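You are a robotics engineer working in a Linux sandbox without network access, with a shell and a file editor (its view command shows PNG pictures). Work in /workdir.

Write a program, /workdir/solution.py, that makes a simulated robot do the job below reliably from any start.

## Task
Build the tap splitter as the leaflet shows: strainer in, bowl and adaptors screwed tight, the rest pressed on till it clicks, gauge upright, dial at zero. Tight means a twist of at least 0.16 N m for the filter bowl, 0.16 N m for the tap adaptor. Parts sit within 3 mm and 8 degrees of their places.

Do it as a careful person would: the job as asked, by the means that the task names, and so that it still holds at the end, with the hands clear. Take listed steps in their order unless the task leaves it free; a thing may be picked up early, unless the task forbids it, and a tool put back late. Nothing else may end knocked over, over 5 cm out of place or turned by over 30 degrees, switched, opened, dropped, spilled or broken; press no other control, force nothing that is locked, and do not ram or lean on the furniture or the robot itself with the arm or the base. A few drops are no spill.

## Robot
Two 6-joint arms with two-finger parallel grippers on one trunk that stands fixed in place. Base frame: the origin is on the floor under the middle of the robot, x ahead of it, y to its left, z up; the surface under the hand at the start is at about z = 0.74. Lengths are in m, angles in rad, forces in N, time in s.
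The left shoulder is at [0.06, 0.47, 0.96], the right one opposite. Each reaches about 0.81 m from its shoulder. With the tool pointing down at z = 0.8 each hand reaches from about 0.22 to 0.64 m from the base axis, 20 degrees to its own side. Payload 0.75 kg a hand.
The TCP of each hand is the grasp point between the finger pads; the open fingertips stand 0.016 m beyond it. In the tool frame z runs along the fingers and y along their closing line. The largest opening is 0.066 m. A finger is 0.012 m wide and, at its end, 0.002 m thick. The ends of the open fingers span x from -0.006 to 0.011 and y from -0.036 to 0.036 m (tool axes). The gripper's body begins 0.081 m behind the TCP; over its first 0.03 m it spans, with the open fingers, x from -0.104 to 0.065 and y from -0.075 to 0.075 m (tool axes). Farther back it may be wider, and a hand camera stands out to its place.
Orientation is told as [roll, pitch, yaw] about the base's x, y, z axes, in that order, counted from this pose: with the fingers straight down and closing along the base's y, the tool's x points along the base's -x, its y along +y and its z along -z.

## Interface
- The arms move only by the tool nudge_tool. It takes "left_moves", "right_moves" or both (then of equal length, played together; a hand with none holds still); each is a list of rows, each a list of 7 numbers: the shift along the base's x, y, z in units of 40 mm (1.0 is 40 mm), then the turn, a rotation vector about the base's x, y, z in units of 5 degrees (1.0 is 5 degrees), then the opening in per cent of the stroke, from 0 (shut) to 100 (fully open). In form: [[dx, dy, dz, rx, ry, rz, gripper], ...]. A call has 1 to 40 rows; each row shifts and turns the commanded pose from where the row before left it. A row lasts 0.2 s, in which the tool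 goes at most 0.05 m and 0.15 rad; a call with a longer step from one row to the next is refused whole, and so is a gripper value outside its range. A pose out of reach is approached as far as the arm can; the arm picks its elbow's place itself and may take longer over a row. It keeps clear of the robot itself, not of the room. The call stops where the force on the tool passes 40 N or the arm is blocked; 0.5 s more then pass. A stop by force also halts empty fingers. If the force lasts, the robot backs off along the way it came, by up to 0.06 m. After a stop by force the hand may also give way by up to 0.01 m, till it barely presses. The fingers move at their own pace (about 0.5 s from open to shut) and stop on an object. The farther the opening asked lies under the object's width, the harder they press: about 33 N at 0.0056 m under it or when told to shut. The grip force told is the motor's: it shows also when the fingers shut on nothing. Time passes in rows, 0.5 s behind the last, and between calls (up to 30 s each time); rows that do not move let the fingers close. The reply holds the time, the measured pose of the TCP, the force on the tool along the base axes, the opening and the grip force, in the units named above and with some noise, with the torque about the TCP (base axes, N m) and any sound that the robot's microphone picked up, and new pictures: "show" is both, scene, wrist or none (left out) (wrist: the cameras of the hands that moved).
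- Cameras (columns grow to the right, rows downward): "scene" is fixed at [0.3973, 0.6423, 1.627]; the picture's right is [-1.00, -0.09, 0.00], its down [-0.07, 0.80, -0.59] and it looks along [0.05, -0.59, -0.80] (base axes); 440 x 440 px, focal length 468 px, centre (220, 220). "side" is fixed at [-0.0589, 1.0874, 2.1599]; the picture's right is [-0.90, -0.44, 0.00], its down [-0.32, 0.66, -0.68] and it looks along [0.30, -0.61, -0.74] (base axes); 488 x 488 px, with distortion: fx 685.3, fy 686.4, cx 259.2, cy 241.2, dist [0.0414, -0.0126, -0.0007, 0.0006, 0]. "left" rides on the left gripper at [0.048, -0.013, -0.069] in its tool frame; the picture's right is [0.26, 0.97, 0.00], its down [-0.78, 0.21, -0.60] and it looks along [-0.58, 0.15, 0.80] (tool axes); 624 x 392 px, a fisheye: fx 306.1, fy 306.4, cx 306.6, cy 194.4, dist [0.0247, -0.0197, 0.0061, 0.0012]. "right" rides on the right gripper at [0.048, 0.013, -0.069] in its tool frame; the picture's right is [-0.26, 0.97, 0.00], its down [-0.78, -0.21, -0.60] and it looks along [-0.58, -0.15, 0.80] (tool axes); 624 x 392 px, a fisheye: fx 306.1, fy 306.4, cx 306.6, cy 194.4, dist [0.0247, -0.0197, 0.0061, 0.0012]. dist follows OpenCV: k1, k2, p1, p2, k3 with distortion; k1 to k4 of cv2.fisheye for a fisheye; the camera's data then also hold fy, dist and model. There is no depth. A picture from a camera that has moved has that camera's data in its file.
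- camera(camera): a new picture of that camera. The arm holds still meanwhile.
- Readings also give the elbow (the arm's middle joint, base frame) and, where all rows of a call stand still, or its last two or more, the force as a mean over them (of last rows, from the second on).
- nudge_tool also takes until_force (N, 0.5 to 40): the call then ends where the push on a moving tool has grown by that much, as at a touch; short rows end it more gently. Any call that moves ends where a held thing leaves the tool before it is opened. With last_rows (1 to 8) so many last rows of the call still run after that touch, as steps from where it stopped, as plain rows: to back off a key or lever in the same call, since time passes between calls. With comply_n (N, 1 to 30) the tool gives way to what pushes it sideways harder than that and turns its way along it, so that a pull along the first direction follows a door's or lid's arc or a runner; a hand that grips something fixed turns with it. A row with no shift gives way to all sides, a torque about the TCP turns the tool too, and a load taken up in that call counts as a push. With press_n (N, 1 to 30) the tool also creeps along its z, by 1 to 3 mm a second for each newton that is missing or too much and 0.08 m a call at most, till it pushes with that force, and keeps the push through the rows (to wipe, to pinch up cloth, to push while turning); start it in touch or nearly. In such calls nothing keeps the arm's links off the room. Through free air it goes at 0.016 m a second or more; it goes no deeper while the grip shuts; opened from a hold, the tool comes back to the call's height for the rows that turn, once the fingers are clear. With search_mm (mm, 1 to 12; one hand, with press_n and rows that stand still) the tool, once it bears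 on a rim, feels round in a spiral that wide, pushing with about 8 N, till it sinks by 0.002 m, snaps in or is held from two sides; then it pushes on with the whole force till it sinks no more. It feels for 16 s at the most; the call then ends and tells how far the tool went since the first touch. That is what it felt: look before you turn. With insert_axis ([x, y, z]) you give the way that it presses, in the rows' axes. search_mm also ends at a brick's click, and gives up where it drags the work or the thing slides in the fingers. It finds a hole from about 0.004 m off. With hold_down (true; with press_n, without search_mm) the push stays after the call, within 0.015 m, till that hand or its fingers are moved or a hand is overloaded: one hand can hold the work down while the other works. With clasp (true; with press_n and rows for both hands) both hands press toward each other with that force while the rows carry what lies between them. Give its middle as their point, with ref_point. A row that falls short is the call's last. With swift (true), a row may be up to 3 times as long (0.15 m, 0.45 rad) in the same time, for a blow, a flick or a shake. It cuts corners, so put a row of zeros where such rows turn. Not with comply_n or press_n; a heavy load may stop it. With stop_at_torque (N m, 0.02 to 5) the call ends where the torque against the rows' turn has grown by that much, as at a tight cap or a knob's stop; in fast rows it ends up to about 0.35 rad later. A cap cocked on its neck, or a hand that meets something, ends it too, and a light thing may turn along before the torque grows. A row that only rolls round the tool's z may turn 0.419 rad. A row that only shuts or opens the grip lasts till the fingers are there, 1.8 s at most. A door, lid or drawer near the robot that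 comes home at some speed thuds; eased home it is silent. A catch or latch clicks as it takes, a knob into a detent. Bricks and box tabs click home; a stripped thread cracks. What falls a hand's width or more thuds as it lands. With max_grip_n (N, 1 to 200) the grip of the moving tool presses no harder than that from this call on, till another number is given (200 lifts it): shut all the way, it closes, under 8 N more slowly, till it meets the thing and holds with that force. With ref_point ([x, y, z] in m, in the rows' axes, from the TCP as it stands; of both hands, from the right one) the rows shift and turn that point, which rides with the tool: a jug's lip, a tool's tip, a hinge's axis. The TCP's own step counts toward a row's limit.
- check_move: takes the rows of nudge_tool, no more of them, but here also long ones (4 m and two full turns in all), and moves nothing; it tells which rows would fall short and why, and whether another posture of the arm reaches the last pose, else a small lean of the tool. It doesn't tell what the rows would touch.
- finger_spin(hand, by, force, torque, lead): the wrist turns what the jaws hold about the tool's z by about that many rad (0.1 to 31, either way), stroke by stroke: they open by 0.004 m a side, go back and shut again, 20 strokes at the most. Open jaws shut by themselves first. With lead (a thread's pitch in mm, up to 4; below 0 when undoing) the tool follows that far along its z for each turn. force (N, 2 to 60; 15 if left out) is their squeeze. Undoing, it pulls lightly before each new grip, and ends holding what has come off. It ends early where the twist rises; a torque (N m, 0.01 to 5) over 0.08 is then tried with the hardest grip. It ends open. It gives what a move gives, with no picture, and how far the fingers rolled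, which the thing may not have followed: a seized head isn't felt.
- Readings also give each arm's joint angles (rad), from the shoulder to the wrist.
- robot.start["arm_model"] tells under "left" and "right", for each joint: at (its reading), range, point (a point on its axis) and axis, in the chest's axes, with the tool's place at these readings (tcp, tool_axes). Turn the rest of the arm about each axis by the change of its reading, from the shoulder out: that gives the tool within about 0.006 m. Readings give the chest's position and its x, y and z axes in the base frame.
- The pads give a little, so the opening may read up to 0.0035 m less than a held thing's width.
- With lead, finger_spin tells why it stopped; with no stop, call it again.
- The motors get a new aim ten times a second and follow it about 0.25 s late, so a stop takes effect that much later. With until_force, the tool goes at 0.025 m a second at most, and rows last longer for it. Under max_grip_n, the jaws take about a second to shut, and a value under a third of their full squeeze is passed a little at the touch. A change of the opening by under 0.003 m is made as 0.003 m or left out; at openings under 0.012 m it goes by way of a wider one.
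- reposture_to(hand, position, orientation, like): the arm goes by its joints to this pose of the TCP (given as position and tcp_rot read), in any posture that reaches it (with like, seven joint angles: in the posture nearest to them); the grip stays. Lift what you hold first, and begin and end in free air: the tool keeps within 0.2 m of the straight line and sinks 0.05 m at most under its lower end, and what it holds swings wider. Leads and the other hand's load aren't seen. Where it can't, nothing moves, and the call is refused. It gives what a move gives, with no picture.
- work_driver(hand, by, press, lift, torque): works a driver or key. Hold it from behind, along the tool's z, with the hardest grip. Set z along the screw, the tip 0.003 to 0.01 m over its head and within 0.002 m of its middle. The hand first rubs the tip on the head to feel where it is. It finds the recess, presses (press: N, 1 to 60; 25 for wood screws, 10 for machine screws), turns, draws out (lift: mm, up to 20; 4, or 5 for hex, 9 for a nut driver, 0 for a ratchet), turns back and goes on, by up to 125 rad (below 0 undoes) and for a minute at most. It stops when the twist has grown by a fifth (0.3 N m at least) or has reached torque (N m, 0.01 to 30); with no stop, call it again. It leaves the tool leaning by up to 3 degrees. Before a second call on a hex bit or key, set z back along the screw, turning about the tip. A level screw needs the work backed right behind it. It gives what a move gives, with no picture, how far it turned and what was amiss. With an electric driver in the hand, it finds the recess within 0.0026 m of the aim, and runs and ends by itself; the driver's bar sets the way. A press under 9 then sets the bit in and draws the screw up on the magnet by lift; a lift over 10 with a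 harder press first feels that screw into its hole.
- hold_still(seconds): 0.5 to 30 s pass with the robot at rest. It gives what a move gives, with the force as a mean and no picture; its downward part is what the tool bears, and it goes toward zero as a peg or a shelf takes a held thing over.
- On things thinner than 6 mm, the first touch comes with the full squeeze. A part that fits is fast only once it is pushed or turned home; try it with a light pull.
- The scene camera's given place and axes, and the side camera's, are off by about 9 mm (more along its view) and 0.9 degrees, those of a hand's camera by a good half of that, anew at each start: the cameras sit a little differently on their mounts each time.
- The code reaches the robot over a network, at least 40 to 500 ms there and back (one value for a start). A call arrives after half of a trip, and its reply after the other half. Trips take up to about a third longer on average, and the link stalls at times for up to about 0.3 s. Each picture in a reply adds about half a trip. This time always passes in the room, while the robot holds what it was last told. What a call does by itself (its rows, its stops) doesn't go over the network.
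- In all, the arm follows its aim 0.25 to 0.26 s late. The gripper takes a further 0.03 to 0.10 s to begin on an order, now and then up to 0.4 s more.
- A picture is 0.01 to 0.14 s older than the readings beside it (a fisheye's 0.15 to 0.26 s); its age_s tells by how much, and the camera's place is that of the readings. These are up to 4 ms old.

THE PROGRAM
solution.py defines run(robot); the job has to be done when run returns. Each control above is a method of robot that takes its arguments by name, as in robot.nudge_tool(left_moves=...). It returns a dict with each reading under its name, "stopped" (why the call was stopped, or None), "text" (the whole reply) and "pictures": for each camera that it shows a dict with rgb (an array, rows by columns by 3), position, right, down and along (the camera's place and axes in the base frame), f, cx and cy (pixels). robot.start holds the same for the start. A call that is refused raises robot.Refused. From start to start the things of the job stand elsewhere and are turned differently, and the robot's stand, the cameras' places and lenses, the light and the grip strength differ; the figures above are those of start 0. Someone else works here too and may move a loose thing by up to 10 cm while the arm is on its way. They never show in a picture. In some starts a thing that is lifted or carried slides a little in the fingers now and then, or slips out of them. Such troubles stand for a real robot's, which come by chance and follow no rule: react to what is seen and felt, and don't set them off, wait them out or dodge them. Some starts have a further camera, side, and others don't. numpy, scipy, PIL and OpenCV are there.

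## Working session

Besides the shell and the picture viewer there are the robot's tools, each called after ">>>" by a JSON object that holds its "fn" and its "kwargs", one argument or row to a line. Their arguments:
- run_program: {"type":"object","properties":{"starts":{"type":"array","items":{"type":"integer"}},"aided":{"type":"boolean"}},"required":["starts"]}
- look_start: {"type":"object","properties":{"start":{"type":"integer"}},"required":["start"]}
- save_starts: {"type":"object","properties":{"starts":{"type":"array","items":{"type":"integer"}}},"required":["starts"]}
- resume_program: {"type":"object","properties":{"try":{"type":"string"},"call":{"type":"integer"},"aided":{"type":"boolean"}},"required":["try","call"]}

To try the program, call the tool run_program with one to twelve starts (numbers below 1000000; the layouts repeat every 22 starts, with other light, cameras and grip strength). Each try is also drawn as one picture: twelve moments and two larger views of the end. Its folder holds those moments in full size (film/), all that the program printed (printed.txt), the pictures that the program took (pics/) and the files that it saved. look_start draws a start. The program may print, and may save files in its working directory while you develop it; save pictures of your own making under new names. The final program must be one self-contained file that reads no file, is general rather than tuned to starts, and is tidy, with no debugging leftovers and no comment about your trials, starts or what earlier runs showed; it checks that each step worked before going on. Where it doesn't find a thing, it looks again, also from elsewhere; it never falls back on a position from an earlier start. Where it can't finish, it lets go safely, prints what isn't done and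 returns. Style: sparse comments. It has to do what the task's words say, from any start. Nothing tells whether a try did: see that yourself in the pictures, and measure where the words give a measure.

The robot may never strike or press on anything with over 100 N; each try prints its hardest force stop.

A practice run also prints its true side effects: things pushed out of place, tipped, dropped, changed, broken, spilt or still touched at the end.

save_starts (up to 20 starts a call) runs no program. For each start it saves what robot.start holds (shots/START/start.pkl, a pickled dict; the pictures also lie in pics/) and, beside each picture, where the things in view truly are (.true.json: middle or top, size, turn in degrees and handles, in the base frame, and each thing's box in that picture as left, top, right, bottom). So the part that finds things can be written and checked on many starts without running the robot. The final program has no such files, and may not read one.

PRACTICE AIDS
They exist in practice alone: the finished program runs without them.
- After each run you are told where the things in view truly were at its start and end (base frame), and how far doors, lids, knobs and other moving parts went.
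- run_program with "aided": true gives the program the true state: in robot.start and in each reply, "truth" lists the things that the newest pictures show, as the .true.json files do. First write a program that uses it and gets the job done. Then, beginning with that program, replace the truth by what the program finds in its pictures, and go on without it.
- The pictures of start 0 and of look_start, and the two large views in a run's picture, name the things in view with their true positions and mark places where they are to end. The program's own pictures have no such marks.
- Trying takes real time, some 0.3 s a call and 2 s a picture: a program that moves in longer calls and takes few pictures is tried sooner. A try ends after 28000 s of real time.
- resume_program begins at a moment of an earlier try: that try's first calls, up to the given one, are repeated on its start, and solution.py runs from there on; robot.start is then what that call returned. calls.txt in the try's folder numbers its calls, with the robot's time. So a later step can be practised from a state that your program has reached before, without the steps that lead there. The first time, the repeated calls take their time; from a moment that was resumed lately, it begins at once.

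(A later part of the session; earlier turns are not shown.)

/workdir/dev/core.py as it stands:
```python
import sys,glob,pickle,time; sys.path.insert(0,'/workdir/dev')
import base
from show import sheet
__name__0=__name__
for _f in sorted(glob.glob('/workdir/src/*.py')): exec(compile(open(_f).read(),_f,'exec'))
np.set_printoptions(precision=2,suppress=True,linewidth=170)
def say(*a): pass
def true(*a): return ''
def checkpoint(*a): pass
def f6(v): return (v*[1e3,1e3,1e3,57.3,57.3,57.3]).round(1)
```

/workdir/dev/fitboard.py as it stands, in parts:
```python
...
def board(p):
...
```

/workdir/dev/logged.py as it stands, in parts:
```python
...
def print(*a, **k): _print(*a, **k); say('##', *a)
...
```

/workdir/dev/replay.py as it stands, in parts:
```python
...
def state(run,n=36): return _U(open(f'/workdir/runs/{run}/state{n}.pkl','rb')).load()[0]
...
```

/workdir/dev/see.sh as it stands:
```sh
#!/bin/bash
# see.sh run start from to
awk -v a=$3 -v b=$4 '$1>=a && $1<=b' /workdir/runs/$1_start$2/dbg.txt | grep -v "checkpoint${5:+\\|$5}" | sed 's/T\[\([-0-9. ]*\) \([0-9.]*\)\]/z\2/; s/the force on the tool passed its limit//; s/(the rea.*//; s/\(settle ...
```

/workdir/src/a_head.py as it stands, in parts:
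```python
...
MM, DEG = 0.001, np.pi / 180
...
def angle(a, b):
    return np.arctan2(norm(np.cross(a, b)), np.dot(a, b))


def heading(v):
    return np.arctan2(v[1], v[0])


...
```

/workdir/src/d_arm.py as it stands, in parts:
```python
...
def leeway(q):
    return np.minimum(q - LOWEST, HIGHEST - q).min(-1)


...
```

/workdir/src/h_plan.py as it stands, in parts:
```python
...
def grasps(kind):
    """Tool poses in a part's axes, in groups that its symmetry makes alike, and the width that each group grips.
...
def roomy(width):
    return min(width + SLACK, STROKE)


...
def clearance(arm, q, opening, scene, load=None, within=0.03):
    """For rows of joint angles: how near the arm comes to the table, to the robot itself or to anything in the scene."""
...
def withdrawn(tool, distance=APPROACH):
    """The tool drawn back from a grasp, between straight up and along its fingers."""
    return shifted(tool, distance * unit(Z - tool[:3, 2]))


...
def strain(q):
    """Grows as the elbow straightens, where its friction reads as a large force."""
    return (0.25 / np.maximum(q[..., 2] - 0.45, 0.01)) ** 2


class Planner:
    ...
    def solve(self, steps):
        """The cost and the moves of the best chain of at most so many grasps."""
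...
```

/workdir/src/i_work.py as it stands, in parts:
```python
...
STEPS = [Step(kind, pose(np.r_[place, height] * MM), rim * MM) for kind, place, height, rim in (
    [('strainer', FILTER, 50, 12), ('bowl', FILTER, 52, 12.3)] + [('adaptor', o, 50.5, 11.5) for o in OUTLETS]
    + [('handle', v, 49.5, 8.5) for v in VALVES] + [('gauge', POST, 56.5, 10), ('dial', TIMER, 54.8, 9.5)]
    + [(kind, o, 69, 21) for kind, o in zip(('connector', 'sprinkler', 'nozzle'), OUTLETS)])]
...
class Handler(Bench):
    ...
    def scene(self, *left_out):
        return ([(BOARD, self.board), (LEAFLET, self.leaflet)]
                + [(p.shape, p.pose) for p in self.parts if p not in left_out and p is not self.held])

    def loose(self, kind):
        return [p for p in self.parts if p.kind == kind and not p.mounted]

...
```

```bash
cd /workdir; dev/see.sh 034 19 590 641 settle | head -60; dev/see.sh 034 11 660 760 settle | head -70
```

```text
590 1471   grip [0.1 0.9 0.1 0.3 0.1 0.] 0.041 0.0578 32.6
592 1473   in hand [-0.8 0.2 0.5 0.1 0.3 -0.4] [1.07 0.99] z0.799 d[-0.0 -3.2 -0.7] tilt 1/1 yaw -16/-16
594 1478   in hand [0. -0. -0. 0. 0.2 -0.1] [1.09 1.01] z0.796 d[-1.7 -2.6 1.8] tilt 0/0 yaw -90/-90
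596 1482   set down [-0.7 1.5 -0.4 0.1 0.1 0.1] 0.3
599 1486   relocate dial [-0.1 -0.3 -0.5 -0. -0. -0.1] 0.62 z0.749 d[-1.8 -2.7 -0.3] tilt 0/0 yaw -89/-90
599 1486 dial 23.0 [('right' 52 10)]
603 1500   relocate dial [-0.2 2.5 0.5 -0. 0. 0.7] 0.62 z0.749 d[-2.0 -0.2 0.2] tilt 0/0 yaw -89/-90
606 1506   grip [0.7 1.3 0.7 0. -0.3 -0.] 0.0408 0.0578 33.1
608 1508   in hand [-0.6 -0.1 -0.9 0. 0.1 0.] [0.61 0.49 0.43 0.44 0.29 0.45] z0.799 d[-1.9 -1.4 1.3] tilt 1/0 yaw -89/-90
610 1512   in hand [-0. -0. 0.1 0. -0.2 0.2] [0.63 0.52 0.44 0.45 0.43 0.44] z0.84 d[-1.1 -0.7 0.8] tilt 0/0 yaw -90/-91
610 1512   board [-0.8 1.5 -0.1 -0.1 0. -0.] 0.7
616 1522   in hand [-0. -0.1 0.1 0. -0. 0.2] [0.63 0.53 0.41 0.47 0.45 0.42] z0.819 d[-0.9 -1.2 1.0] tilt 0/0 yaw -90/-90
616 1522   board [-0.7 -0.1 -0.1 0.1 -0. -0.1] 0.71
618 1524   in hand [-0. 0. 0. 0. -0. -0.1] [0.63 0.53 0.46 0.45 0.41 0.41] z0.819 d[-1.1 -0.7 1.2] tilt 0/0 yaw -90/-90
618 1524   board [-0.8 -0.5 -0.2 0.1 0. -0.1] 0.73
620 1527    at [0.4 1.8 5.6 0.5 -0. 0.1] F[-18 -9 6] Tz0.23 o40.8 z0.808 d[-1.6 -1.2 1.3] tilt 0/1 yaw -90/-90
622 1529    at [0.4 2.1 2.5 0.3 -0.2 -0.2] F[-1 0 7] Tz-0.17 o40.8 z0.805 d[-1.5 -0.9 1.2] tilt 0/0 yaw -90/-91
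624 1531    at [0.4 1.9 2.4 0.3 -0.2 -0.2] F[11 8 10] Tz-0.13 o40.8 z0.805 d[-1.5 -1.1 1.1] tilt 0/0 yaw -90/-90
626 1532    at [0.5 1.9 2.3 0.4 -0.1 -0.4] F[26 16 16] Tz0.26 o40.8 z0.805 d[-1.4 -1.1 1.0] tilt 0/0 yaw -90/-91
628 1534    at [0.6 1.9 2.2 0.3 0. -0.4] F[25 22 18] Tz0.19 o40.8 z0.805 d[-1.3 -1.2 0.9] tilt 0/0 yaw -90/-91
629 1536     ! row 3 (right hand):  at 40 N 
630 1536    at [0.8 0.9 1.5 0.5 0.2 -0.6] F[-3 -1 1] Tz0.07 o40.8 z0.805 d[-1.2 -2.1 0.2] tilt 0/0 yaw -90/-91
631 1538     ! row 4 (right hand):  at 40 N 
632 1538    at [0.8 0.7 1.3 1.4 0.3 -1.2] F[-4 -2 2] Tz-0.08 o40.8 z0.805 d[-1.1 -2.2 0.0] tilt 1/0 yaw -91/-91
633 1540     ! row 4 (right hand):  at 40 N 
634 1540    at [0.8 0.7 1.3 1.3 0.3 -1.3] F[-2 0 1] Tz-0.11 o40.8 z0.805 d[-1.1 -2.2 0.1] tilt 1/0 yaw -91/-91
636 1542    at [0.8 0.4 0.6 1.5 0.2 -1.4] F[-4 3 28] Tz-0.32 o40.8 z0.805 d[-1.1 -2.4 -0.6] tilt 2/0 yaw -91/-91
638 1544    at [0.3 0.8 1.3 -0.3 -0. -0.] F[-1 3 4] Tz-0.02 o40.8 z0.805 d[-1.7 -2.3 -0.0] tilt 0/1 yaw -90/-90
640 1546    at [0.3 0.9 1.3 -0.3 -0.1 0.1] F[12 12 0] Tz-0.30 o41.0 z0.805 d[-1.6 -2.2 -0.0] tilt 0/1 yaw -90/-90
641 1548     ! row 3 (right hand):  at 40 N 
660 1723   in hand [0.1 0. 0. 0. -0. -0.1] [1.1 1.02] z0.794 d[-0.5 5.9 1.0] tilt 0/0 yaw -19/-21
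662 1728   set down [-0.4 0.7 0.9 0.2 0.1 -0.1] 0.3
665 1732   relocate dial [-1.1 2.3 0.3 0. -0. 0.2] 0.69 z0.749 d[-1.6 8.0 0.5] tilt 0/0 yaw -19/-21
665 1732 dial 22.2 [('right' 52 10)]
667 1738   relocate dial [0.9 -1.8 -0. -0.1 0. -0.3] 0.64 z0.749 d[-0.7 6.2 0.5] tilt 0/0 yaw -20/-21
671 1746   grip [0.7 0.5 0.1 0.2 -0.1 0.1] 0.0403 0.0578 33.4
673 1748   in hand [-1.2 0.1 0.4 -0.1 1. 0.5] [0.77 0.69 0.6 0.62 0.57 0.38] z0.798 d[-0.5 5.4 1.8] tilt 1/0 yaw -20/-21
675 1758   in hand [0.1 0. 0.1 -0. 0.2 -0.1] [0.69 0.59 0.57 0.52 0.45 0.55] z0.841 d[-1.6 8.5 0.5] tilt 0/1 yaw -89/-89
675 1758   board [-0.7 -0.3 -0.6 0.1 -0.2 0.] 0.68
677 1761   in hand [-0.2 0.2 0.4 -0. -0. -0.] [0.67 0.59 0.57 0.52 0.42 0.49] z0.821 d[-1.6 9.4 1.1] tilt 0/1 yaw -89/-89
677 1761   board [-1.1 0. -0.4 0. 0.1 0.1] 0.65
679 1764    at [1.8 1.1 8.9 0.2 -0.4 -0.] F[-15 -16 11] Tz-0.01 o40.3 z0.812 d[-0.4 9.2 0.5] tilt 0/0 yaw -89/-89
682 1768   in hand [-0.5 -0.6 0.9 -0. 0.7 -0.5] [0.59 0.51 0.43 0.44 0.41 0.47] z0.845 d[0.3 8.5 -0.1] tilt 1/0 yaw -89/-89
682 1768   board [-0.2 -0.3 -1.6 0.1 -0.1 -0.1] 0.73
682 1768 ## Trouble: the dial sits too far off in the fingers
685 1779   in hand [-0.1 0.1 1.6 0. 2.1 0.3] [0.62 0.64 0.54 0.56 0.56 0.35] z0.799 d[-1.8 9.0 -0.1] tilt 2/0 yaw 0/0
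687 1784   set down [0.4 0.3 -0.6 0. -0.2 0.1] 2.2
690 1789   relocate dial [-0. -1.7 0. -0.1 -0. 0.5] 0.63 z0.749 d[-2.0 6.5 0.2] tilt 0/0 yaw 0/0
690 1789 dial 22.5 [('right' 52 10)]
692 1793   relocate dial [0.1 -0.7 0.3 -0. -0. 0.1] 0.64 z0.749 d[-2.0 5.9 0.5] tilt 0/0 yaw 0/0
695 1799   grip [0.8 0.9 0.6 0. -0.4 0.1] 0.0403 0.0578 32.5
697 1801   in hand [-1. 0.2 0.2 -0. 0.3 0.6] [0.66 0.57 0.54 0.54 0.5 0.41] z0.799 d[-1.5 7.3 1.1] tilt 1/0 yaw 0/0
699 1810   in hand [0. 0.1 0.2 -0.1 0. 0.4] [0.6 0.5 0.38 0.43 0.44 0.33] z0.84 d[-0.4 8.8 0.0] tilt 1/1 yaw -89/-90
699 1810   board [-0.6 -0.2 -0.6 0.1 -0.2 0.1] 0.69
704 1819   in hand [-0. 0.1 -0. -0. 0. -0.3] [0.61 0.5 0.42 0.44 0.44 0.4] z0.822 d[-0.5 9.5 0.6] tilt 0/1 yaw -89/-89
704 1819   board [-1.1 -0.1 -0.3 0.1 0. 0.1] 0.66
706 1822    at [1.1 1.2 8.6 0.2 -0.5 0.1] F[-10 -14 9] Tz0.01 o40.3 z0.812 d[-0.1 10.2 0.3] tilt 1/1 yaw -89/-90
709 1826   in hand [0. -0.1 -0. -0. 0. 0.1] [0.62 0.53 0.48 0.46 0.48 0.48] z0.845 d[-0.3 9.4 0.1] tilt 0/1 yaw -89/-89
709 1826   board [0.1 -0.2 -0.7 0.1 0.1 -0.2] 0.79
715 1837   in hand [-0.1 0.1 0.1 -0. -0. -0.] [0.5 0.42 0.33 0.32 0.32 0.28] z0.821 d[-0.3 9.7 0.1] tilt 0/1 yaw -89/-89
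715 1837 ## Trouble: the dial does not show in the fingers
718 1848   in hand [0. 0.1 -0.1 -0. 0. -0.2] [0.67 0.59 0.53 0.39 0.54 0.51] z0.798 d[-2.5 7.5 1.7] tilt 0/1 yaw 0/0
720 1853   set down [0.6 1.2 1. 0.1 -0.1 -0.2] 0.3
723 1857   relocate dial [0.3 -0.3 0.2 -0.1 -0. 0.2] 0.65 z0.749 d[-2.1 6.9 0.3] tilt 0/0 yaw 0/0
723 1857 dial 24.6 [('right' 52 10)]
725 1862   relocate dial [-0.1 0.7 0.3 -0. -0. -0.] 0.64 z0.749 d[-2.3 7.5 0.6] tilt 0/0 yaw 0/0
728 1868   grip [0.9 0.3 0.4 0.2 -0.3 0.1] 0.0409 0.0578 33.4
730 1870   in hand [-0.2 0.1 -0.3 -0.1 0.4 0.5] [0.73 0.65 0.56 0.57 0.51 0.44] z0.798 d[-1.9 6.5 0.9] tilt 1/0 yaw 0/0
732 1880   in hand [0. 0.1 0.2 -0. 0.1 -0.] [0.67 0.59 0.45 0.43 0.45 0.39] z0.841 d[-1.4 8.9 0.5] tilt 0/1 yaw -88/-89
732 1880   board [-1.1 -0.8 0.3 -0.1 0.2 0.] 0.75
736 1887   in hand [0.1 -0. -0.1 -0. 0. 0.] [0.77 0.69 0.53 0.55 0.56 0.54] z0.822 d[-1.4 8.9 0.6] tilt 0/1 yaw -89/-90
736 1887   board [-1.8 -0.9 0.1 0. -0.1 -0.1] 0.64
738 1890    at [0.8 0.7 8.8 0.3 -0.3 0.2] F[-6 -8 8] Tz-0.23 o40.9 z0.812 d[-1.1 9.8 0.9] tilt 0/1 yaw -89/-89
741 1894   in hand [-0.1 0.1 0.1 -0. 0. -0.] [0.7 0.61 0.46 0.48 0.54 0.39] z0.846 d[-1.4 9.2 0.4] tilt 0/1 yaw -89/-89
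741 1894   board [-1.3 -0.6 0.2 -0. 0.1 -0.1] 0.81
743 1898   in hand [0.1 -0.1 -0.1 -0. 0.1 -0.1] [0.72 0.64 0.51 0.49 0.5 0.51] z0.823 d[-0.3 8.8 0.4] tilt 0/1 yaw -89/-90
743 1898   board [-1.5 -1.5 -0.3 -0.2 -0.1 -0.2] 0.65
745 1901    at [0.7 2. 8.7 0.5 -0.4 0.2] F[-4 -3 7] Tz-0.25 o40.9 z0.812 d[-0.9 9.6 0.5] tilt 1/2 yaw -89/-89
746 1908     ! row 2 (right hand): it sank and bears again or is held from two sides heard: snap
747 1908    at [1.2 1.7 0.5 1.4 -1.9 1.] F[0 0 1] Tz0.12 o40.9 z0.804 d[-1.3 9.5 0.4] tilt 2/0 yaw -88/-89
751 1914   inspect dial [-0. -0.5 1.1 -0.8 -0.6 1.5] 0.5 z0.804 d[-2.1 8.8 0.3] tilt 1/0 yaw -87/-89
751 1914 connector 12.3 [('right' 38 15) ('right' 0 37)]
754 1927   relocate connector [-1. 0.6 -0.1 -0.1 0. -0.1] 0.37 z0.754 d[0.9 10.4 0.9] tilt 93/93 yaw -18/-110
757 1933   grip [0.6 0.7 -0.6 -0.1 -0.2 0.] 0.0281 0.0458 32.9
759 1935   in hand [0.7 0.3 -0.6 0. 0.2 0.] [1.04 0.96] z0.805 d[1.5 9.3 0.2] tilt 93/93 yaw -18/-103
```

```bash
cd /workdir/dev; cat replay.py; ls ../runs/034_start19 | head -30
```

```text
from core import *
from t4 import draw
import json,os
class Replay:
    """plays a logged try back, whatever is asked"""
    class Refused(Exception): pass
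    def __init__(self,name):
        self.dir=sorted(glob.glob(f'/workdir/runs/{name}'))[0]
        self.start,self.log=pickle.load(open(self.dir+'/log.pkl','rb')); self.i=0
        files=[f for f in sorted(glob.glob(self.dir+'/pics/*.png'),key=lambda f:int(os.path.basename(f).split('_')[0])) if not os.path.basename(f).startswith('000')]
        k=0
        for n,kw,r in self.log:
            for cam,p in sorted((r.get('pictures') or {}).items()):
                p['file']=files[k]; assert cam in files[k],(cam,files[k]); k+=1
    def reply(self,i):
        n,kw,r=self.log[i]; r=dict(r)
        if r.get('pictures'): r['pictures']={c:dict(p,rgb=cv2.imread(p['file'])[:,:,::-1].copy()) for c,p in r['pictures'].items()}
        return r
    def __getattr__(self,name):
        def call(**kw):
            assert self.log[self.i][0]==name,(self.i,name,self.log[self.i][0])
            self.i+=1; return self.reply(self.i-1)
        return call
    def rest(self,bench):
        """all later pictures"""
        out=[]
        for i in range(self.i,len(self.log)):
            n,kw,_=self.log[i]; r=self.reply(i)
            if n=='camera':
                arm=[a for a in bench.arms if a.hand==kw['camera']]
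                if arm: out.append(Picture(r['pictures'][arm[0].hand],arm[0])); out[-1].call=i+1
            elif 'left_position' in r:
                for a in bench.arms: a.take(r)
        return out
def truth(s):
    seen={}
    for f in glob.glob(f'/workdir/shots/{s}/pics/*.true.json'):
        for t in json.load(open(f))['things']: seen[(t['name'],tuple(t['centre']))]=t
    return list(seen.values())
NAME={'mesh strainer':'strainer','filter bowl':'bowl','tap adaptor':'adaptor','valve handle':'handle','timer dial':'dial','pressure gauge':'gauge','hose connector':'connector','sprinkler head':'sprinkler','spray nozzle':'nozzle'}
import core
class _U(pickle.Unpickler):
    def persistent_load(self,k):
        return None if k=='robot' else getattr(core,k[2:]) if k[0]=='c' or k[2:].isupper() else SHAPES[k[2:]]
def state(run,n=36): return _U(open(f'/workdir/runs/{run}/state{n}.pkl','rb')).load()[0]
def f6(v): return (v*[1e3,1e3,1e3,57.3,57.3,57.3]).round(1)
def pictures(run):
    """the pictures of a run after its calibration, by file number; with the truth of aided runs"""
    R=Replay(run); b=state(run,36); R.i=36; out={}
    for i in range(36,len(R.log)):
        n,kw,r=R.log[i]
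        if n=='camera':
            arm=[a for a in b.arms if a.hand==kw['camera']][0]; r=R.reply(i)
            p=Picture(r['pictures'][arm.hand],arm); p.truth=r.get('truth'); p.call=i+1
            out[int(os.path.basename(r['pictures'][arm.hand]['file']).split('_')[0])]=p
        elif 'left_position' in r:
            for a in b.arms: a.take(r)
    return b,out
def hover(run,n): return _U(open(f'/workdir/runs/{run}/state{n}.pkl','rb')).load()
def crop(p,items,centre,half=70,scale=4,plain=False):
    u,v=p.project(centre[None])[0][0]; u=int(np.clip(u,half,p.size[0]-half)); v=int(np.clip(v,half,p.size[1]-half))
    return draw(p,[] if plain else items,scale=scale)[(v-half)*scale:(v+half)*scale,(u-half)*scale:(u+half)*scale]
calls.txt
dbg.txt
film
film.png
log.pkl
pics
printed.txt
solution.py
state177.pkl
state247.pkl
state318.pkl
state36.pkl
state386.pkl
state436.pkl
state488.pkl
state536.pkl
state582.pkl
state763.pkl
state77.pkl
state821.pkl
state856.pkl
state913.pkl
```

```bash
cd /workdir/dev; head -20 core.py; cat > t28.py <<'E'
from replay import *
b=state('034_start19',582)
step=STEPS[9]; seat=b.board@step.seat; part=b.loose('dial')[0]; scene=b.scene(part)
G,E,W=grasps('dial')
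for arm in b.arms:
  rows=[]
  for g in range(len(G)):
    for m in range(G.shape[1]):
        tool=seat@G[g,m]; q=arm.solve(tool); lean=angle(tool[:3,2],-Z)/DEG
        if leeway(q)>0.0 and lean<62:
            qq=arm.solve(np.array([tool,withdrawn(tool,0.02),withdrawn(tool)]))
            rows.append((round(lean),round(heading(tool[:3,2])/DEG),round(heading(tool[:3,1])/DEG),q.round(2),round(float(strain(q)),1),round(float(leeway(qq).min()),2),(clearance(arm,qq,roomy(W[g]),scene)*1e3).round(1),(clearance(arm,q,W[g],scene)*1e3).round(1)))
  print(arm.hand)
  for r in sorted(rows,key=lambda r:r[:3]): print(*r)
E
python3 t28.py | head -90
```

```text
import sys,glob,pickle,time; sys.path.insert(0,'/workdir/dev')
import base
from show import sheet
__name__0=__name__
for _f in sorted(glob.glob('/workdir/src/*.py')): exec(compile(open(_f).read(),_f,'exec'))
np.set_printoptions(precision=2,suppress=True,linewidth=170)
def say(*a): pass
def true(*a): return ''
def checkpoint(*a): pass
def f6(v): return (v*[1e3,1e3,1e3,57.3,57.3,57.3]).round(1)
left
30 -75 -165 [-0.68  1.16  0.56 -0.37  1.01 -2.4 ] 5.4 0.04 [ 1.8  8.9 24.9] [1.8]
30 -60 -150 [-0.72  1.06  0.74 -0.23  0.84 -2.73] 0.7 0.15 [-6.   2.8 18.5] [-6.]
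30 -60 30 [-0.72  1.1   0.66 -0.22  0.88  0.4 ] 1.4 0.11 [-4.   6.8 22.4] [-4.]
30 -45 45 [-0.77  1.07  0.72 -0.03  0.82  0.01] 0.9 0.14 [-9.8  1.5 17.8] [-6.8]
30 -30 -120 [-0.82  1.06  0.75  0.18  0.83  2.74] 0.7 0.15 [ 1.8  3.5 17.4] [1.8]
30 -30 60 [-0.81  1.09  0.67  0.17  0.88 -0.39] 1.3 0.12 [-4.6  3.5 18.5] [1.8]
30 -15 -105 [-0.86  1.15  0.57  0.32  1.    2.41] 4.1 0.05 [ 1.8 13.3 24. ] [1.8]
38 -75 -165 [-0.66  1.06  0.81 -0.56  0.79 -2.21] 0.5 0.15 [-1.4  2.7 17.9] [-2.4]
38 -75 15 [-0.66  1.08  0.76 -0.54  0.82  0.9 ] 0.7 0.13 [ 1.8  4.9 23. ] [-0.7]
38 -60 -150 [-0.71  0.98  0.97 -0.38  0.59 -2.58] 0.2 0.23 [-11.6  -0.9  12.5] [-11.6]
38 -60 30 [-0.71  1.    0.92 -0.36  0.62  0.54] 0.3 0.21 [-9.8  0.4 16.6] [-8.5]
38 -45 45 [-0.77  0.97  0.96 -0.03  0.54  0.01] 0.2 0.24 [-14.7  -2.2  13.5] [-9.9]
38 -30 -120 [-0.83  0.98  0.97  0.33  0.58  2.6 ] 0.2 0.23 [-0.8  4.9 14.9] [1.7]
38 -30 60 [-0.82  0.99  0.92  0.31  0.61 -0.52] 0.3 0.22 [-2.3  3.1 16.3] [1.8]
38 -15 -105 [-0.88  1.05  0.82  0.51  0.78  2.22] 0.5 0.16 [ 1.7 14.2 24.2] [1.7]
38 -15 75 [-0.87  1.07  0.77  0.49  0.81 -0.89] 0.6 0.14 [ 1.8 13.3 24. ] [1.8]
45 -90 0 [-0.59  1.18  0.61 -0.79  0.99  1.28] 2.5 0.03 [-15.7  -5.4  20.7] [-15.7]
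45 -90 180 [-0.59  1.17  0.65 -0.8   0.97 -1.83] 1.5 0.04 [-8.1  7.7 20.8] [-8.1]
45 -75 -165 [-0.63  1.01  0.97 -0.82  0.65 -1.96] 0.2 0.2 [-8.1 -2.6 11. ] [-9.6]
45 -75 15 [-0.64  1.02  0.93 -0.79  0.67  1.15] 0.3 0.19 [-3.  -0.2 16.1] [-4.5]
45 -60 -150 [-0.7   0.94  1.12 -0.66  0.4  -2.29] 0.1 0.2 [-14.9  -7.8   6.5] [-14.8]
45 -60 30 [-0.7   0.95  1.08 -0.62  0.42  0.8 ] 0.2 0.22 [-13.3  -3.7  10.6] [-11.4]
45 -45 45 [-0.77  0.92  1.13 -0.04  0.3   0.02] 0.1 0.1 [-17.3  -6.7   9.3] [-10.2]
45 -30 -120 [-0.84  0.94  1.12  0.61  0.39  2.31] 0.1 0.19 [ 0.   2.5 13.1] [1.8]
45 -30 60 [-0.84  0.94  1.09  0.57  0.41 -0.78] 0.2 0.21 [-0.1  4.3 14.1] [1.9]
45 -15 -105 [-0.9   1.01  0.98  0.77  0.64  1.96] 0.2 0.2 [ 1.8 14.2 24.3] [1.8]
45 -15 75 [-0.9   1.02  0.94  0.75  0.65 -1.14] 0.3 0.19 [ 1.9 14.3 24.3] [1.9]
45 0 -90 [-0.95  1.16  0.68  0.77  0.95  1.83] 1.2 0.05 [ 1.8 20.3 30. ] [1.8]
45 0 90 [-0.94  1.17  0.63  0.75  0.97 -1.28] 1.8 0.04 [ 1.9 20.4 30. ] [1.9]
52 -90 0 [-0.57  1.15  0.74 -1.01  0.92  1.49] 0.7 0.06 [-16.9  -8.5  15. ] [-16.9]
52 -90 180 [-0.56  1.14  0.77 -1.02  0.91 -1.63] 0.6 0.07 [-17.1  -2.8  14.5] [-17.1]
52 -75 -165 [-0.61  1.    1.07 -1.15  0.58 -1.63] 0.2 0.21 [-16.7 -10.2   4.1] [-16.7]
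52 -75 15 [-0.62  1.    1.05 -1.12  0.59  1.47] 0.2 0.21 [-12.3  -8.7   9.3] [-12.3]
52 -60 -150 [-0.68  0.92  1.23 -1.24  0.29 -1.72] 0.1 0.09 [-16.4 -14.5   1.1] [-13.5]
52 -60 30 [-0.69  0.92  1.2  -1.17  0.29  1.35] 0.1 0.09 [-12.8 -11.    4.8] [-12.8]
52 -30 -120 [-0.85  0.92  1.23  1.21  0.28  1.72] 0.1 0.08 [ 0.8  3.1 12.5] [2.1]
52 -30 60 [-0.85  0.92  1.21  1.13  0.28 -1.34] 0.1 0.08 [-0.6  2.8 12.7] [2.2]
52 -15 -105 [-0.92  0.99  1.08  1.11  0.57  1.63] 0.2 0.22 [ 2.1 14.3 24.5] [2.1]
52 -15 75 [-0.92  0.99  1.06  1.08  0.58 -1.47] 0.2 0.22 [ 2.2 15.4 24.7] [2.2]
52 0 -90 [-0.97  1.14  0.79  0.99  0.89  1.62] 0.5 0.07 [ 2.1 16.6 30. ] [2.1]
52 0 90 [-0.97  1.14  0.77  0.97  0.9  -1.49] 0.6 0.07 [ 2.2 20.1 30. ] [2.2]
60 -90 0 [-0.55  1.15  0.82 -1.23  0.9   1.69] 0.5 0.06 [-16.8  -6.4  11. ] [-16.8]
60 -90 180 [-0.54  1.15  0.84 -1.24  0.9  -1.43] 0.4 0.06 [-15.   -9.9   9.5] [-15.]
60 -75 -165 [-0.6   1.01  1.14 -1.49  0.59 -1.29] 0.1 0.2 [-15.2 -10.7  -1.1] [-15.2]
60 -75 15 [-0.6   1.    1.13 -1.46  0.59  1.81] 0.1 0.21 [-17.   -9.7   2.7] [-17.]
60 -60 -150 [-0.67  0.93  1.31 -1.93  0.32 -1.03] 0.1 0.12 [-15.2 -16.3  -1.3] [-15.2]
60 -60 30 [-0.68  0.93  1.29 -1.87  0.32  2.05] 0.1 0.12 [-17.3 -17.3  -0.3] [-14.]
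60 -30 -120 [-0.86  0.93  1.31  1.92  0.31  1.01] 0.1 0.11 [-1.1  4.2 13.1] [1.8]
60 -30 60 [-0.86  0.93  1.29  1.86  0.31 -2.07] 0.1 0.11 [ 0.6  3.2 12.5] [2.6]
60 -15 -105 [-0.94  1.    1.16  1.47  0.58  1.28] 0.1 0.21 [ 2.5 15.3 25.1] [2.5]
60 -15 75 [-0.93  1.    1.14  1.44  0.58 -1.82] 0.1 0.21 [ 2.6 15.4 25.1] [2.6]
60 0 -90 [-0.99  1.14  0.86  1.21  0.88  1.42] 0.4 0.07 [-2.   4.9 29.3] [-2.]
60 0 90 [-0.99  1.14  0.84  1.19  0.88 -1.7 ] 0.4 0.07 [ 2.6 12.  29. ] [2.6]
right
22 15 -75 [ 0.79  1.15  0.53 -0.17  1.13 -2.49] 9.4 0.01 [ 2.  21.1 30. ] [2.]
22 30 120 [ 0.76  1.13  0.57 -0.05  1.07  0.32] 4.5 0.05 [ 2.  17.7 30. ] [2.]
22 45 135 [ 0.72  1.11  0.6   0.08  1.04 -0.01] 2.7 0.08 [ 2.  17.4 30. ] [2.]
23 30 -60 [ 0.76  1.08  0.67 -0.06  1.02 -2.81] 1.3 0.09 [ 2.  17.7 30. ] [2.]
23 60 -30 [0.69 1.09 0.65 0.21 1.04 2.79] 1.6 0.11 [ 2.  18.7 30. ] [2.]
23 60 150 [ 0.69  1.14  0.54  0.2   1.1  -0.34] 8.2 0.02 [ 2. 19. 30.] [2.]
30 0 -90 [ 0.85  1.15  0.58 -0.39  1.1  -2.1 ] 3.7 0.06 [ 1.8 18.8 29.4] [1.8]
30 15 -75 [ 0.82  1.02  0.82 -0.3   0.88 -2.36] 0.4 0.19 [ 1.8 20.8 30. ] [1.8]
30 15 105 [ 0.81  1.05  0.76 -0.29  0.91  0.76] 0.6 0.16 [ 1.8 21.1 30. ] [1.8]
30 30 -60 [ 0.77  0.97  0.94 -0.14  0.74 -2.73] 0.3 0.17 [ 1.8 17.6 30. ] [1.8]
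30 30 120 [ 0.77  0.99  0.88 -0.13  0.78  0.4 ] 0.3 0.22 [ 1.8 17.6 30. ] [1.8]
30 45 135 [ 0.72  0.98  0.91  0.09  0.74 -0.03] 0.3 0.23 [ 1.8 17.2 30. ] [1.8]
30 60 -30 [0.67 0.98 0.91 0.31 0.77 2.69] 0.3 0.21 [ 1.8 18.7 30. ] [1.8]
30 60 150 [ 0.68  1.    0.86  0.3   0.8  -0.44] 0.4 0.21 [ 1.8 18.7 30. ] [1.8]
30 75 -15 [0.63 1.05 0.77 0.45 0.93 2.34] 0.6 0.16 [ 1.8 21.1 30. ] [1.8]
30 75 165 [ 0.64  1.07  0.71  0.44  0.96 -0.77] 0.9 0.14 [ 1.8 21.1 30. ] [1.8]
37 30 -60 [ 0.78  0.9   1.12 -0.29  0.51 -2.58] 0.1 0.31 [ 1.7 17.7 30. ] [1.7]
38 0 -90 [ 0.88  1.07  0.78 -0.57  0.95 -1.92] 0.6 0.14 [ 1.7 20.3 30. ] [1.7]
38 0 90 [ 0.87  1.09  0.74 -0.56  0.97  1.19] 0.8 0.12 [ 1.8 19.5 30. ] [1.8]
38 15 -75 [ 0.84  0.96  1.   -0.51  0.69 -2.16] 0.2 0.25 [ 1.7 20.6 30. ] [1.7]
38 15 105 [ 0.83  0.97  0.96 -0.49  0.72  0.95] 0.2 0.24 [ 1.8 20.7 30. ] [1.8]
38 30 120 [ 0.78  0.92  1.07 -0.27  0.54  0.54] 0.2 0.29 [ 1.8 17.6 30. ] [1.8]
38 45 135 [ 0.72  0.9   1.1   0.11  0.48 -0.05] 0.1 0.28 [ 1.8 17.4 30. ] [1.8]
38 60 -30 [0.66 0.92 1.09 0.49 0.55 2.51] 0.2 0.29 [ 1.7 16.  30. ] [1.7]
38 60 150 [ 0.66  0.93  1.05  0.46  0.58 -0.61] 0.2 0.28 [ 1.8 18.7 30. ] [1.8]
38 75 -15 [0.61 0.99 0.95 0.65 0.76 2.15] 0.2 0.22 [ 0.5 11.1 30. ] [0.5]
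38 75 165 [ 0.61  1.    0.91  0.63  0.78 -0.96] 0.3 0.21 [ 1.8 20.7 30. ] [1.8]
38 90 0 [0.57 1.12 0.68 0.69 1.04 1.95] 1.1 0.09 [ 1.7 11.1 30. ] [1.7]
38 90 180 [ 0.57  1.13  0.64  0.68  1.06 -1.17] 1.8 0.08 [ 1.8 20.7 30. ] [1.8]
45 0 -90 [ 0.91  1.04  0.91 -0.79  0.86 -1.71] 0.3 0.17 [ 1.8 20.3 30. ] [1.8]
45 0 90 [ 0.9   1.05  0.88 -0.77  0.87  1.4 ] 0.3 0.16 [ 1.9 20.4 30. ] [1.9]
45 15 -75 [ 0.86  0.93  1.13 -0.81  0.57 -1.87] 0.1 0.28 [ 1.8 19.6 30. ] [1.8]
45 15 105 [ 0.85  0.94  1.1  -0.77  0.58  1.24] 0.1 0.27 [ 1.9 20.4 30. ] [1.9]
45 30 -60 [ 0.79  0.87  1.25 -0.63  0.33 -2.24] 0.1 0.13 [ 0.3  9.4 30. ] [0.3]
45 30 120 [ 0.79  0.88  1.22 -0.58  0.34  0.85] 0.1 0.14 [ 1.9 17.  30. ] [1.9]Exception ignored on flushing sys.stdout:
BrokenPipeError: [Errno 32] Broken pipe
```

```bash
cd /workdir; grep -n "its limit" runs/034_start9/dbg.txt | awk '{print $1}' | cut -d: -f2 | tr '\n' ' '; echo; grep -v "^[0-9]* [0-9]*  " runs/034_start9/dbg.txt | grep -v "checkpoint\|stock" | cut -c1-100 | sed -n 14,60p
```

```text
636 692 702 706 708 752 756 758 768 770 831 835 845 847 849 877 885 887 891 893 901 905 942 
476 1288 handle 1.1 [('right' 0 12)]
505 1336 handle 7.5 [('left' 15 12) ('right' 0 12)]
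522 1377 handle 0.8 [('right' 0 12)]
553 1427 gauge 6.8 [('left' 0 22) ('right' 7 22)]
569 1459 gauge 1.5 [('right' 7 22)]
595 1505 dial 28.0 [('left' 0 10) ('left' 52 10)]
612 1543 dial 22.5 [('left' 52 10)]
669 1630 dial 23.4 [('left' 52 10)]
725 1702 dial 24.1 [('left' 52 10)]
775 1761 dial 22.5 [('left' 52 10)]
787 1778 ## Trouble: the dial does not show in the fingers
795 1796 dial 23.0 [('left' 52 10)]
854 1878 dial 24.2 [('left' 52 10)]
910 1951 dial 24.5 [('left' 52 10)]
976 2040 connector 10.2 [('right' 40 15) ('right' 7 37)]
994 2078 connector 1.2 [('right' 7 37)]
1023 2122 sprinkler 0.4 [('right' 0 45)]
1049 2162 nozzle 9.6 [('right' 54 15) ('right' 0 40)]
1064 2195 nozzle 0.4 [('right' 0 40)]
1094 2238 ## The tap splitter is built.
1094 2238 cpu 172
```

```bash
cd /workdir; dev/see.sh 034 9 612 725 'settle\|board\|in hand\|relocate' | head -60;  dev/see.sh 034 9 910 976 'settle\|board\|in hand\|relocate' | head -60
```

```text
612 1543 dial 22.5 [('left' 52 10)]
614 1551    search [-1.2 -1. -0.1 -0. 0. -1.4] 0.48 z0.749 d[1.9 -7.2 -0.7] tilt 0/0 yaw 179/-179
618 1558   grip [1. -0.7 0.8 -0. -0.4 -0.1] 0.0403 0.0578 32.1
626 1575    at [2.8 -0.9 8.2 -0.4 -0.4 0.1] F[-12 14 10] Tz-0.19 o40.3 z0.812 d[4.5 -10.7 0.6] tilt 1/2 yaw -90/-90
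635 1588    at [2.8 -0. 8.5 -0.3 -0.6 0.] F[-9 8 7] Tz0.23 o40.3 z0.812 d[4.7 -10.6 0.6] tilt 1/2 yaw -90/-90
636 1598     ! row 2 (left hand):  at 40 N 
637 1598    at [3. 0.1 1.8 -2.2 -2.4 -2.7] F[4 -4 -3] Tz0.38 o40.3 z0.806 d[4.1 -11.2 0.2] tilt 3/1 yaw -93/-93
639 1600    at [3. 1.1 2.6 -0.9 -1. -0.9] F[15 -9 5] Tz0.02 o40.3 z0.806 d[4.0 -9.8 0.7] tilt 1/1 yaw -91/-92
641 1602    at [2.2 1.4 2.7 -0.3 -0.2 0.1] F[16 -9 12] Tz0.04 o40.3 z0.806 d[3.1 -9.3 0.8] tilt 0/2 yaw -90/-92
643 1604    at [1.9 1.7 2.8 -0.1 -0.2 0.] F[22 -15 14] Tz0.10 o40.3 z0.806 d[2.8 -9.0 0.9] tilt 0/2 yaw -90/-92
645 1605    at [0.9 2. 2.2 0.3 -0.1 -0.] F[13 -9 22] Tz-0.08 o40.3 z0.806 d[1.8 -8.5 0.2] tilt 0/2 yaw -90/-92
647 1607    at [0.4 2.1 1.7 0.4 0.1 0.1] F[13 -11 25] Tz0.25 o40.3 z0.805 d[1.2 -8.4 0.7] tilt 0/2 yaw -90/-92
649 1609    at [0.4 2.2 1.8 0.2 0.1 0.2] F[11 -7 30] Tz-0.09 o40.3 z0.805 d[1.3 -8.3 0.8] tilt 0/2 yaw -90/-92
651 1611    at [0.4 2.3 1.6 0.1 0. 0.4] F[12 -8 33] Tz0.33 o40.3 z0.805 d[1.3 -8.2 0.7] tilt 0/2 yaw -90/-92
653 1613    at [0.5 2.4 1.7 0.1 0. 0.4] F[9 -5 35] Tz0.09 o40.3 z0.805 d[1.4 -8.1 0.8] tilt 0/2 yaw -90/-92
655 1615    at [0.2 0.4 0.4 0.2 0.7 0.5] F[-9 11 12] Tz-0.27 o40.3 z0.805 d[1.0 -10.1 -0.6] tilt 1/2 yaw -90/-92
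657 1616    at [0.2 -0. 0.3 -0.5 0.4 0.9] F[-7 4 2] Tz-0.16 o40.3 z0.806 d[1.0 -10.6 -1.7] tilt 1/2 yaw -89/-91
659 1618    at [0.4 0.6 0.2 0.1 -0.3 0.1] F[-3 -1 17] Tz0.40 o40.3 z0.805 d[1.3 -10.0 -0.7] tilt 0/2 yaw -90/-92
661 1620    at [0.5 1.1 0.5 0.1 -0.5 0.1] F[2 -3 24] Tz0.23 o40.3 z0.805 d[1.5 -9.5 -0.4] tilt 0/2 yaw -90/-92
663 1622    at [0.7 1.5 0.7 -0.1 -0.2 0.2] F[2 -2 33] Tz0.42 o40.3 z0.805 d[1.6 -9.1 -0.2] tilt 0/2 yaw -90/-92
665 1624    at [1. 1.5 0.6 -0.3 0. 0.1] F[-2 2 39] Tz0.39 o40.3 z0.805 d[1.9 -9.2 -0.3] tilt 0/1 yaw -90/-92
669 1630 dial 23.4 [('left' 52 10)]
675 1640   grip [1.7 -0.8 1.3 -0.3 -0.1 -0.1] 0.0403 0.0578 32.3
684 1652    at [1.5 -0. 8.7 -0.1 -0.3 0.] F[-5 9 10] Tz-0.12 o40.3 z0.812 d[3.6 -10.7 0.9] tilt 0/2 yaw -90/-90
691 1661    at [2.7 -0.2 7.9 -0.3 -0.6 0.] F[-9 10 8] Tz-0.12 o40.3 z0.812 d[4.8 -11.1 0.1] tilt 1/3 yaw -90/-90
692 1670     ! row 2 (left hand):  at 40 N 
693 1670    at [1.5 0.6 1.2 -2.2 -2.4 2.8] F[4 -3 -2] Tz0.43 o40.3 z0.805 d[3.0 -10.4 0.6] tilt 3/1 yaw -88/-90
695 1672    at [2.3 0.5 1.5 -0.4 -1. 0.5] F[8 -8 8] Tz0.39 o40.3 z0.805 d[3.5 -10.4 0.7] tilt 1/1 yaw -90/-92
697 1673    at [2.3 0.9 1.8 -0.2 -0.4 0.2] F[13 -9 12] Tz0.46 o40.3 z0.805 d[3.5 -9.9 0.9] tilt 0/1 yaw -90/-93
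699 1675    at [2.2 1.3 2. 0. -0.2 0.] F[25 -21 11] Tz0.57 o40.3 z0.805 d[3.3 -9.5 1.1] tilt 0/1 yaw -90/-92
701 1677    at [2.4 1.7 2. -0.1 -0.1 0.1] F[26 -22 18] Tz0.45 o40.3 z0.805 d[3.5 -9.1 1.2] tilt 0/1 yaw -90/-92
702 1679     ! row 2 (left hand):  at 40 N 
703 1679    at [1.8 0.3 0.9 -0.3 0. -0.] F[2 -3 -1] Tz0.18 o40.3 z0.805 d[2.9 -10.6 0.0] tilt 0/1 yaw -90/-92
705 1681    at [2. 1.9 1.5 -0.1 -0.5 -0.3] F[17 -13 20] Tz0.51 o40.3 z0.805 d[3.2 -9.0 0.6] tilt 0/1 yaw -91/-92
706 1682     ! row 3 (left hand):  at 40 N 
707 1682    at [-0.1 0.8 -1.1 -0.2 0.1 -0.3] F[5 -3 -2] Tz0.20 o40.3 z0.806 d[0.9 -10.0 -3.0] tilt 0/1 yaw -91/-92
708 1684     ! row 4 (left hand):  at 40 N 
709 1684    at [-0.3 0.9 -1.2 -0.4 -0.5 -0.8] F[5 -4 -1] Tz0.28 o40.3 z0.805 d[0.8 -10.1 -2.0] tilt 1/1 yaw -91/-92
711 1686    at [-0.1 1. -0.9 -0.1 -0.2 -0.7] F[4 -3 1] Tz-0.16 o40.3 z0.805 d[0.9 -9.9 -1.7] tilt 0/1 yaw -91/-92
713 1688    at [0.2 1.1 -0.2 -0.3 0.1 -0.] F[5 1 1] Tz-0.15 o40.3 z0.806 d[1.2 -9.7 -2.1] tilt 0/1 yaw -90/-92
715 1690    at [0.5 1.6 -0.1 0.1 -0. 0.3] F[8 -5 15] Tz0.27 o40.3 z0.805 d[1.6 -9.2 -1.0] tilt 0/1 yaw -90/-91
717 1692    at [0.7 2. -0.1 0.1 -0.1 0.4] F[8 -6 27] Tz0.30 o40.3 z0.805 d[1.8 -8.8 -1.0] tilt 0/1 yaw -90/-91
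719 1694    at [0.9 2.3 -0.1 0.1 -0.2 0.5] F[10 -7 31] Tz0.19 o40.3 z0.805 d[2.0 -8.5 -0.9] tilt 0/1 yaw -90/-91
721 1695    at [0.9 2.5 0.1 0.1 -0.2 0.5] F[12 -6 37] Tz0.24 o40.3 z0.805 d[2.0 -8.3 -0.7] tilt 0/1 yaw -90/-91
725 1702 dial 24.1 [('left' 52 10)]
910 1951 dial 24.5 [('left' 52 10)]
916 1961   grip [0.8 -0.3 -0.2 -0.1 0.1 -0.2] 0.0403 0.0578 32.1
930 1981    at [2.5 -1.1 8.7 -0.1 -0.5 -0.2] F[-10 10 9] Tz0.12 o40.3 z0.812 d[4.3 -10.8 0.7] tilt 1/2 yaw -91/-90
941 1998    at [2.3 0.2 8.9 -0.4 -0.4 0.1] F[-8 8 7] Tz0.31 o40.3 z0.813 d[4.2 -10.7 -0.0] tilt 0/2 yaw -90/-90
942 2007     ! row 2 (left hand):  at 40 N 
943 2007    at [3. 0.4 1.9 -2.1 -2.4 -2.3] F[5 -4 -3] Tz0.39 o40.3 z0.806 d[4.1 -11.0 0.3] tilt 3/1 yaw -93/-92
945 2009    at [3.2 1. 2.7 -0.7 -0.8 -0.7] F[15 -8 5] Tz-0.03 o40.3 z0.806 d[4.1 -10.0 0.8] tilt 1/1 yaw -91/-91
947 2011    at [1.9 1.6 2.7 -0.1 -0.4 -0.] F[20 -12 11] Tz0.02 o40.3 z0.806 d[2.8 -9.2 0.8] tilt 0/2 yaw -90/-91
949 2012    at [1.8 1.8 2.8 0. -0.2 -0.1] F[20 -11 15] Tz0.06 o40.3 z0.806 d[2.6 -9.0 0.8] tilt 0/2 yaw -90/-91
951 2014    at [0.6 2.4 1.8 0.5 0. 0.] F[15 -10 22] Tz-0.12 o40.3 z0.805 d[1.4 -8.3 0.9] tilt 1/3 yaw -90/-91
953 2016    at [0.7 2.4 1.8 0.4 0. 0.2] F[14 -13 26] Tz0.17 o40.3 z0.805 d[1.5 -8.3 0.9] tilt 0/3 yaw -90/-91
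955 2018    at [0.9 2.5 1.3 -0.1 0. 0.6] F[11 -9 30] Tz-0.06 o40.3 z0.804 d[1.7 -8.3 1.3] tilt 0/2 yaw -90/-91
957 2020    at [0.6 2.7 1.2 -0.1 -0. 0.7] F[12 -10 33] Tz0.45 o40.3 z0.804 d[1.5 -8.0 1.2] tilt 0/2 yaw -90/-91
959 2022    at [0.7 2.8 1.2 -0.2 -0. 0.6] F[10 -9 37] Tz0.80 o40.3 z0.804 d[1.6 -8.0 1.2] tilt 0/2 yaw -90/-91
961 2024    at [0.3 1.1 0.1 0.1 0.8 0.4] F[-10 11 9] Tz-0.29 o40.3 z0.805 d[0.9 -9.6 -0.9] tilt 1/1 yaw -90/-91
963 2026    at [0.5 -0. 0.9 -0.5 0.4 0.6] F[-8 6 1] Tz-0.22 o40.3 z0.806 d[1.2 -10.9 -1.1] tilt 1/1 yaw -90/-91
965 2028    at [0.8 0.3 0.5 0.4 -0.5 -0.1] F[-7 2 16] Tz0.22 o40.3 z0.805 d[1.7 -10.4 -0.4] tilt 1/1 yaw -90/-91
967 2030    at [1.3 1.2 0.4 -0.2 -0.2 0.2] F[-2 -1 26] Tz0.03 o40.3 z0.804 d[2.2 -9.6 0.4] tilt 0/0 yaw -90/-91
969 2032    at [1.3 1.6 0.6 -0.2 -0.2 0.3] F[6 -7 29] Tz0.51 o40.3 z0.804 d[2.2 -9.2 0.6] tilt 0/0 yaw -90/-91
971 2033    at [1.5 2.1 0.5 -0.1 -0.2 0.2] F[6 -7 38] Tz0.60 o40.3 z0.804 d[2.4 -8.7 0.6] tilt 0/0 yaw -90/-91
973 2036     ! None heard: snap
976 2040   inspect dial [0. -0.5 1.3 -0.5 -0.3 -1.3] 0.59 z0.804 d[0.4 -10.6 0.9] tilt 1/0 yaw -92/-91
976 2040 connector 10.2 [('right' 40 15) ('right' 7 37)]
```

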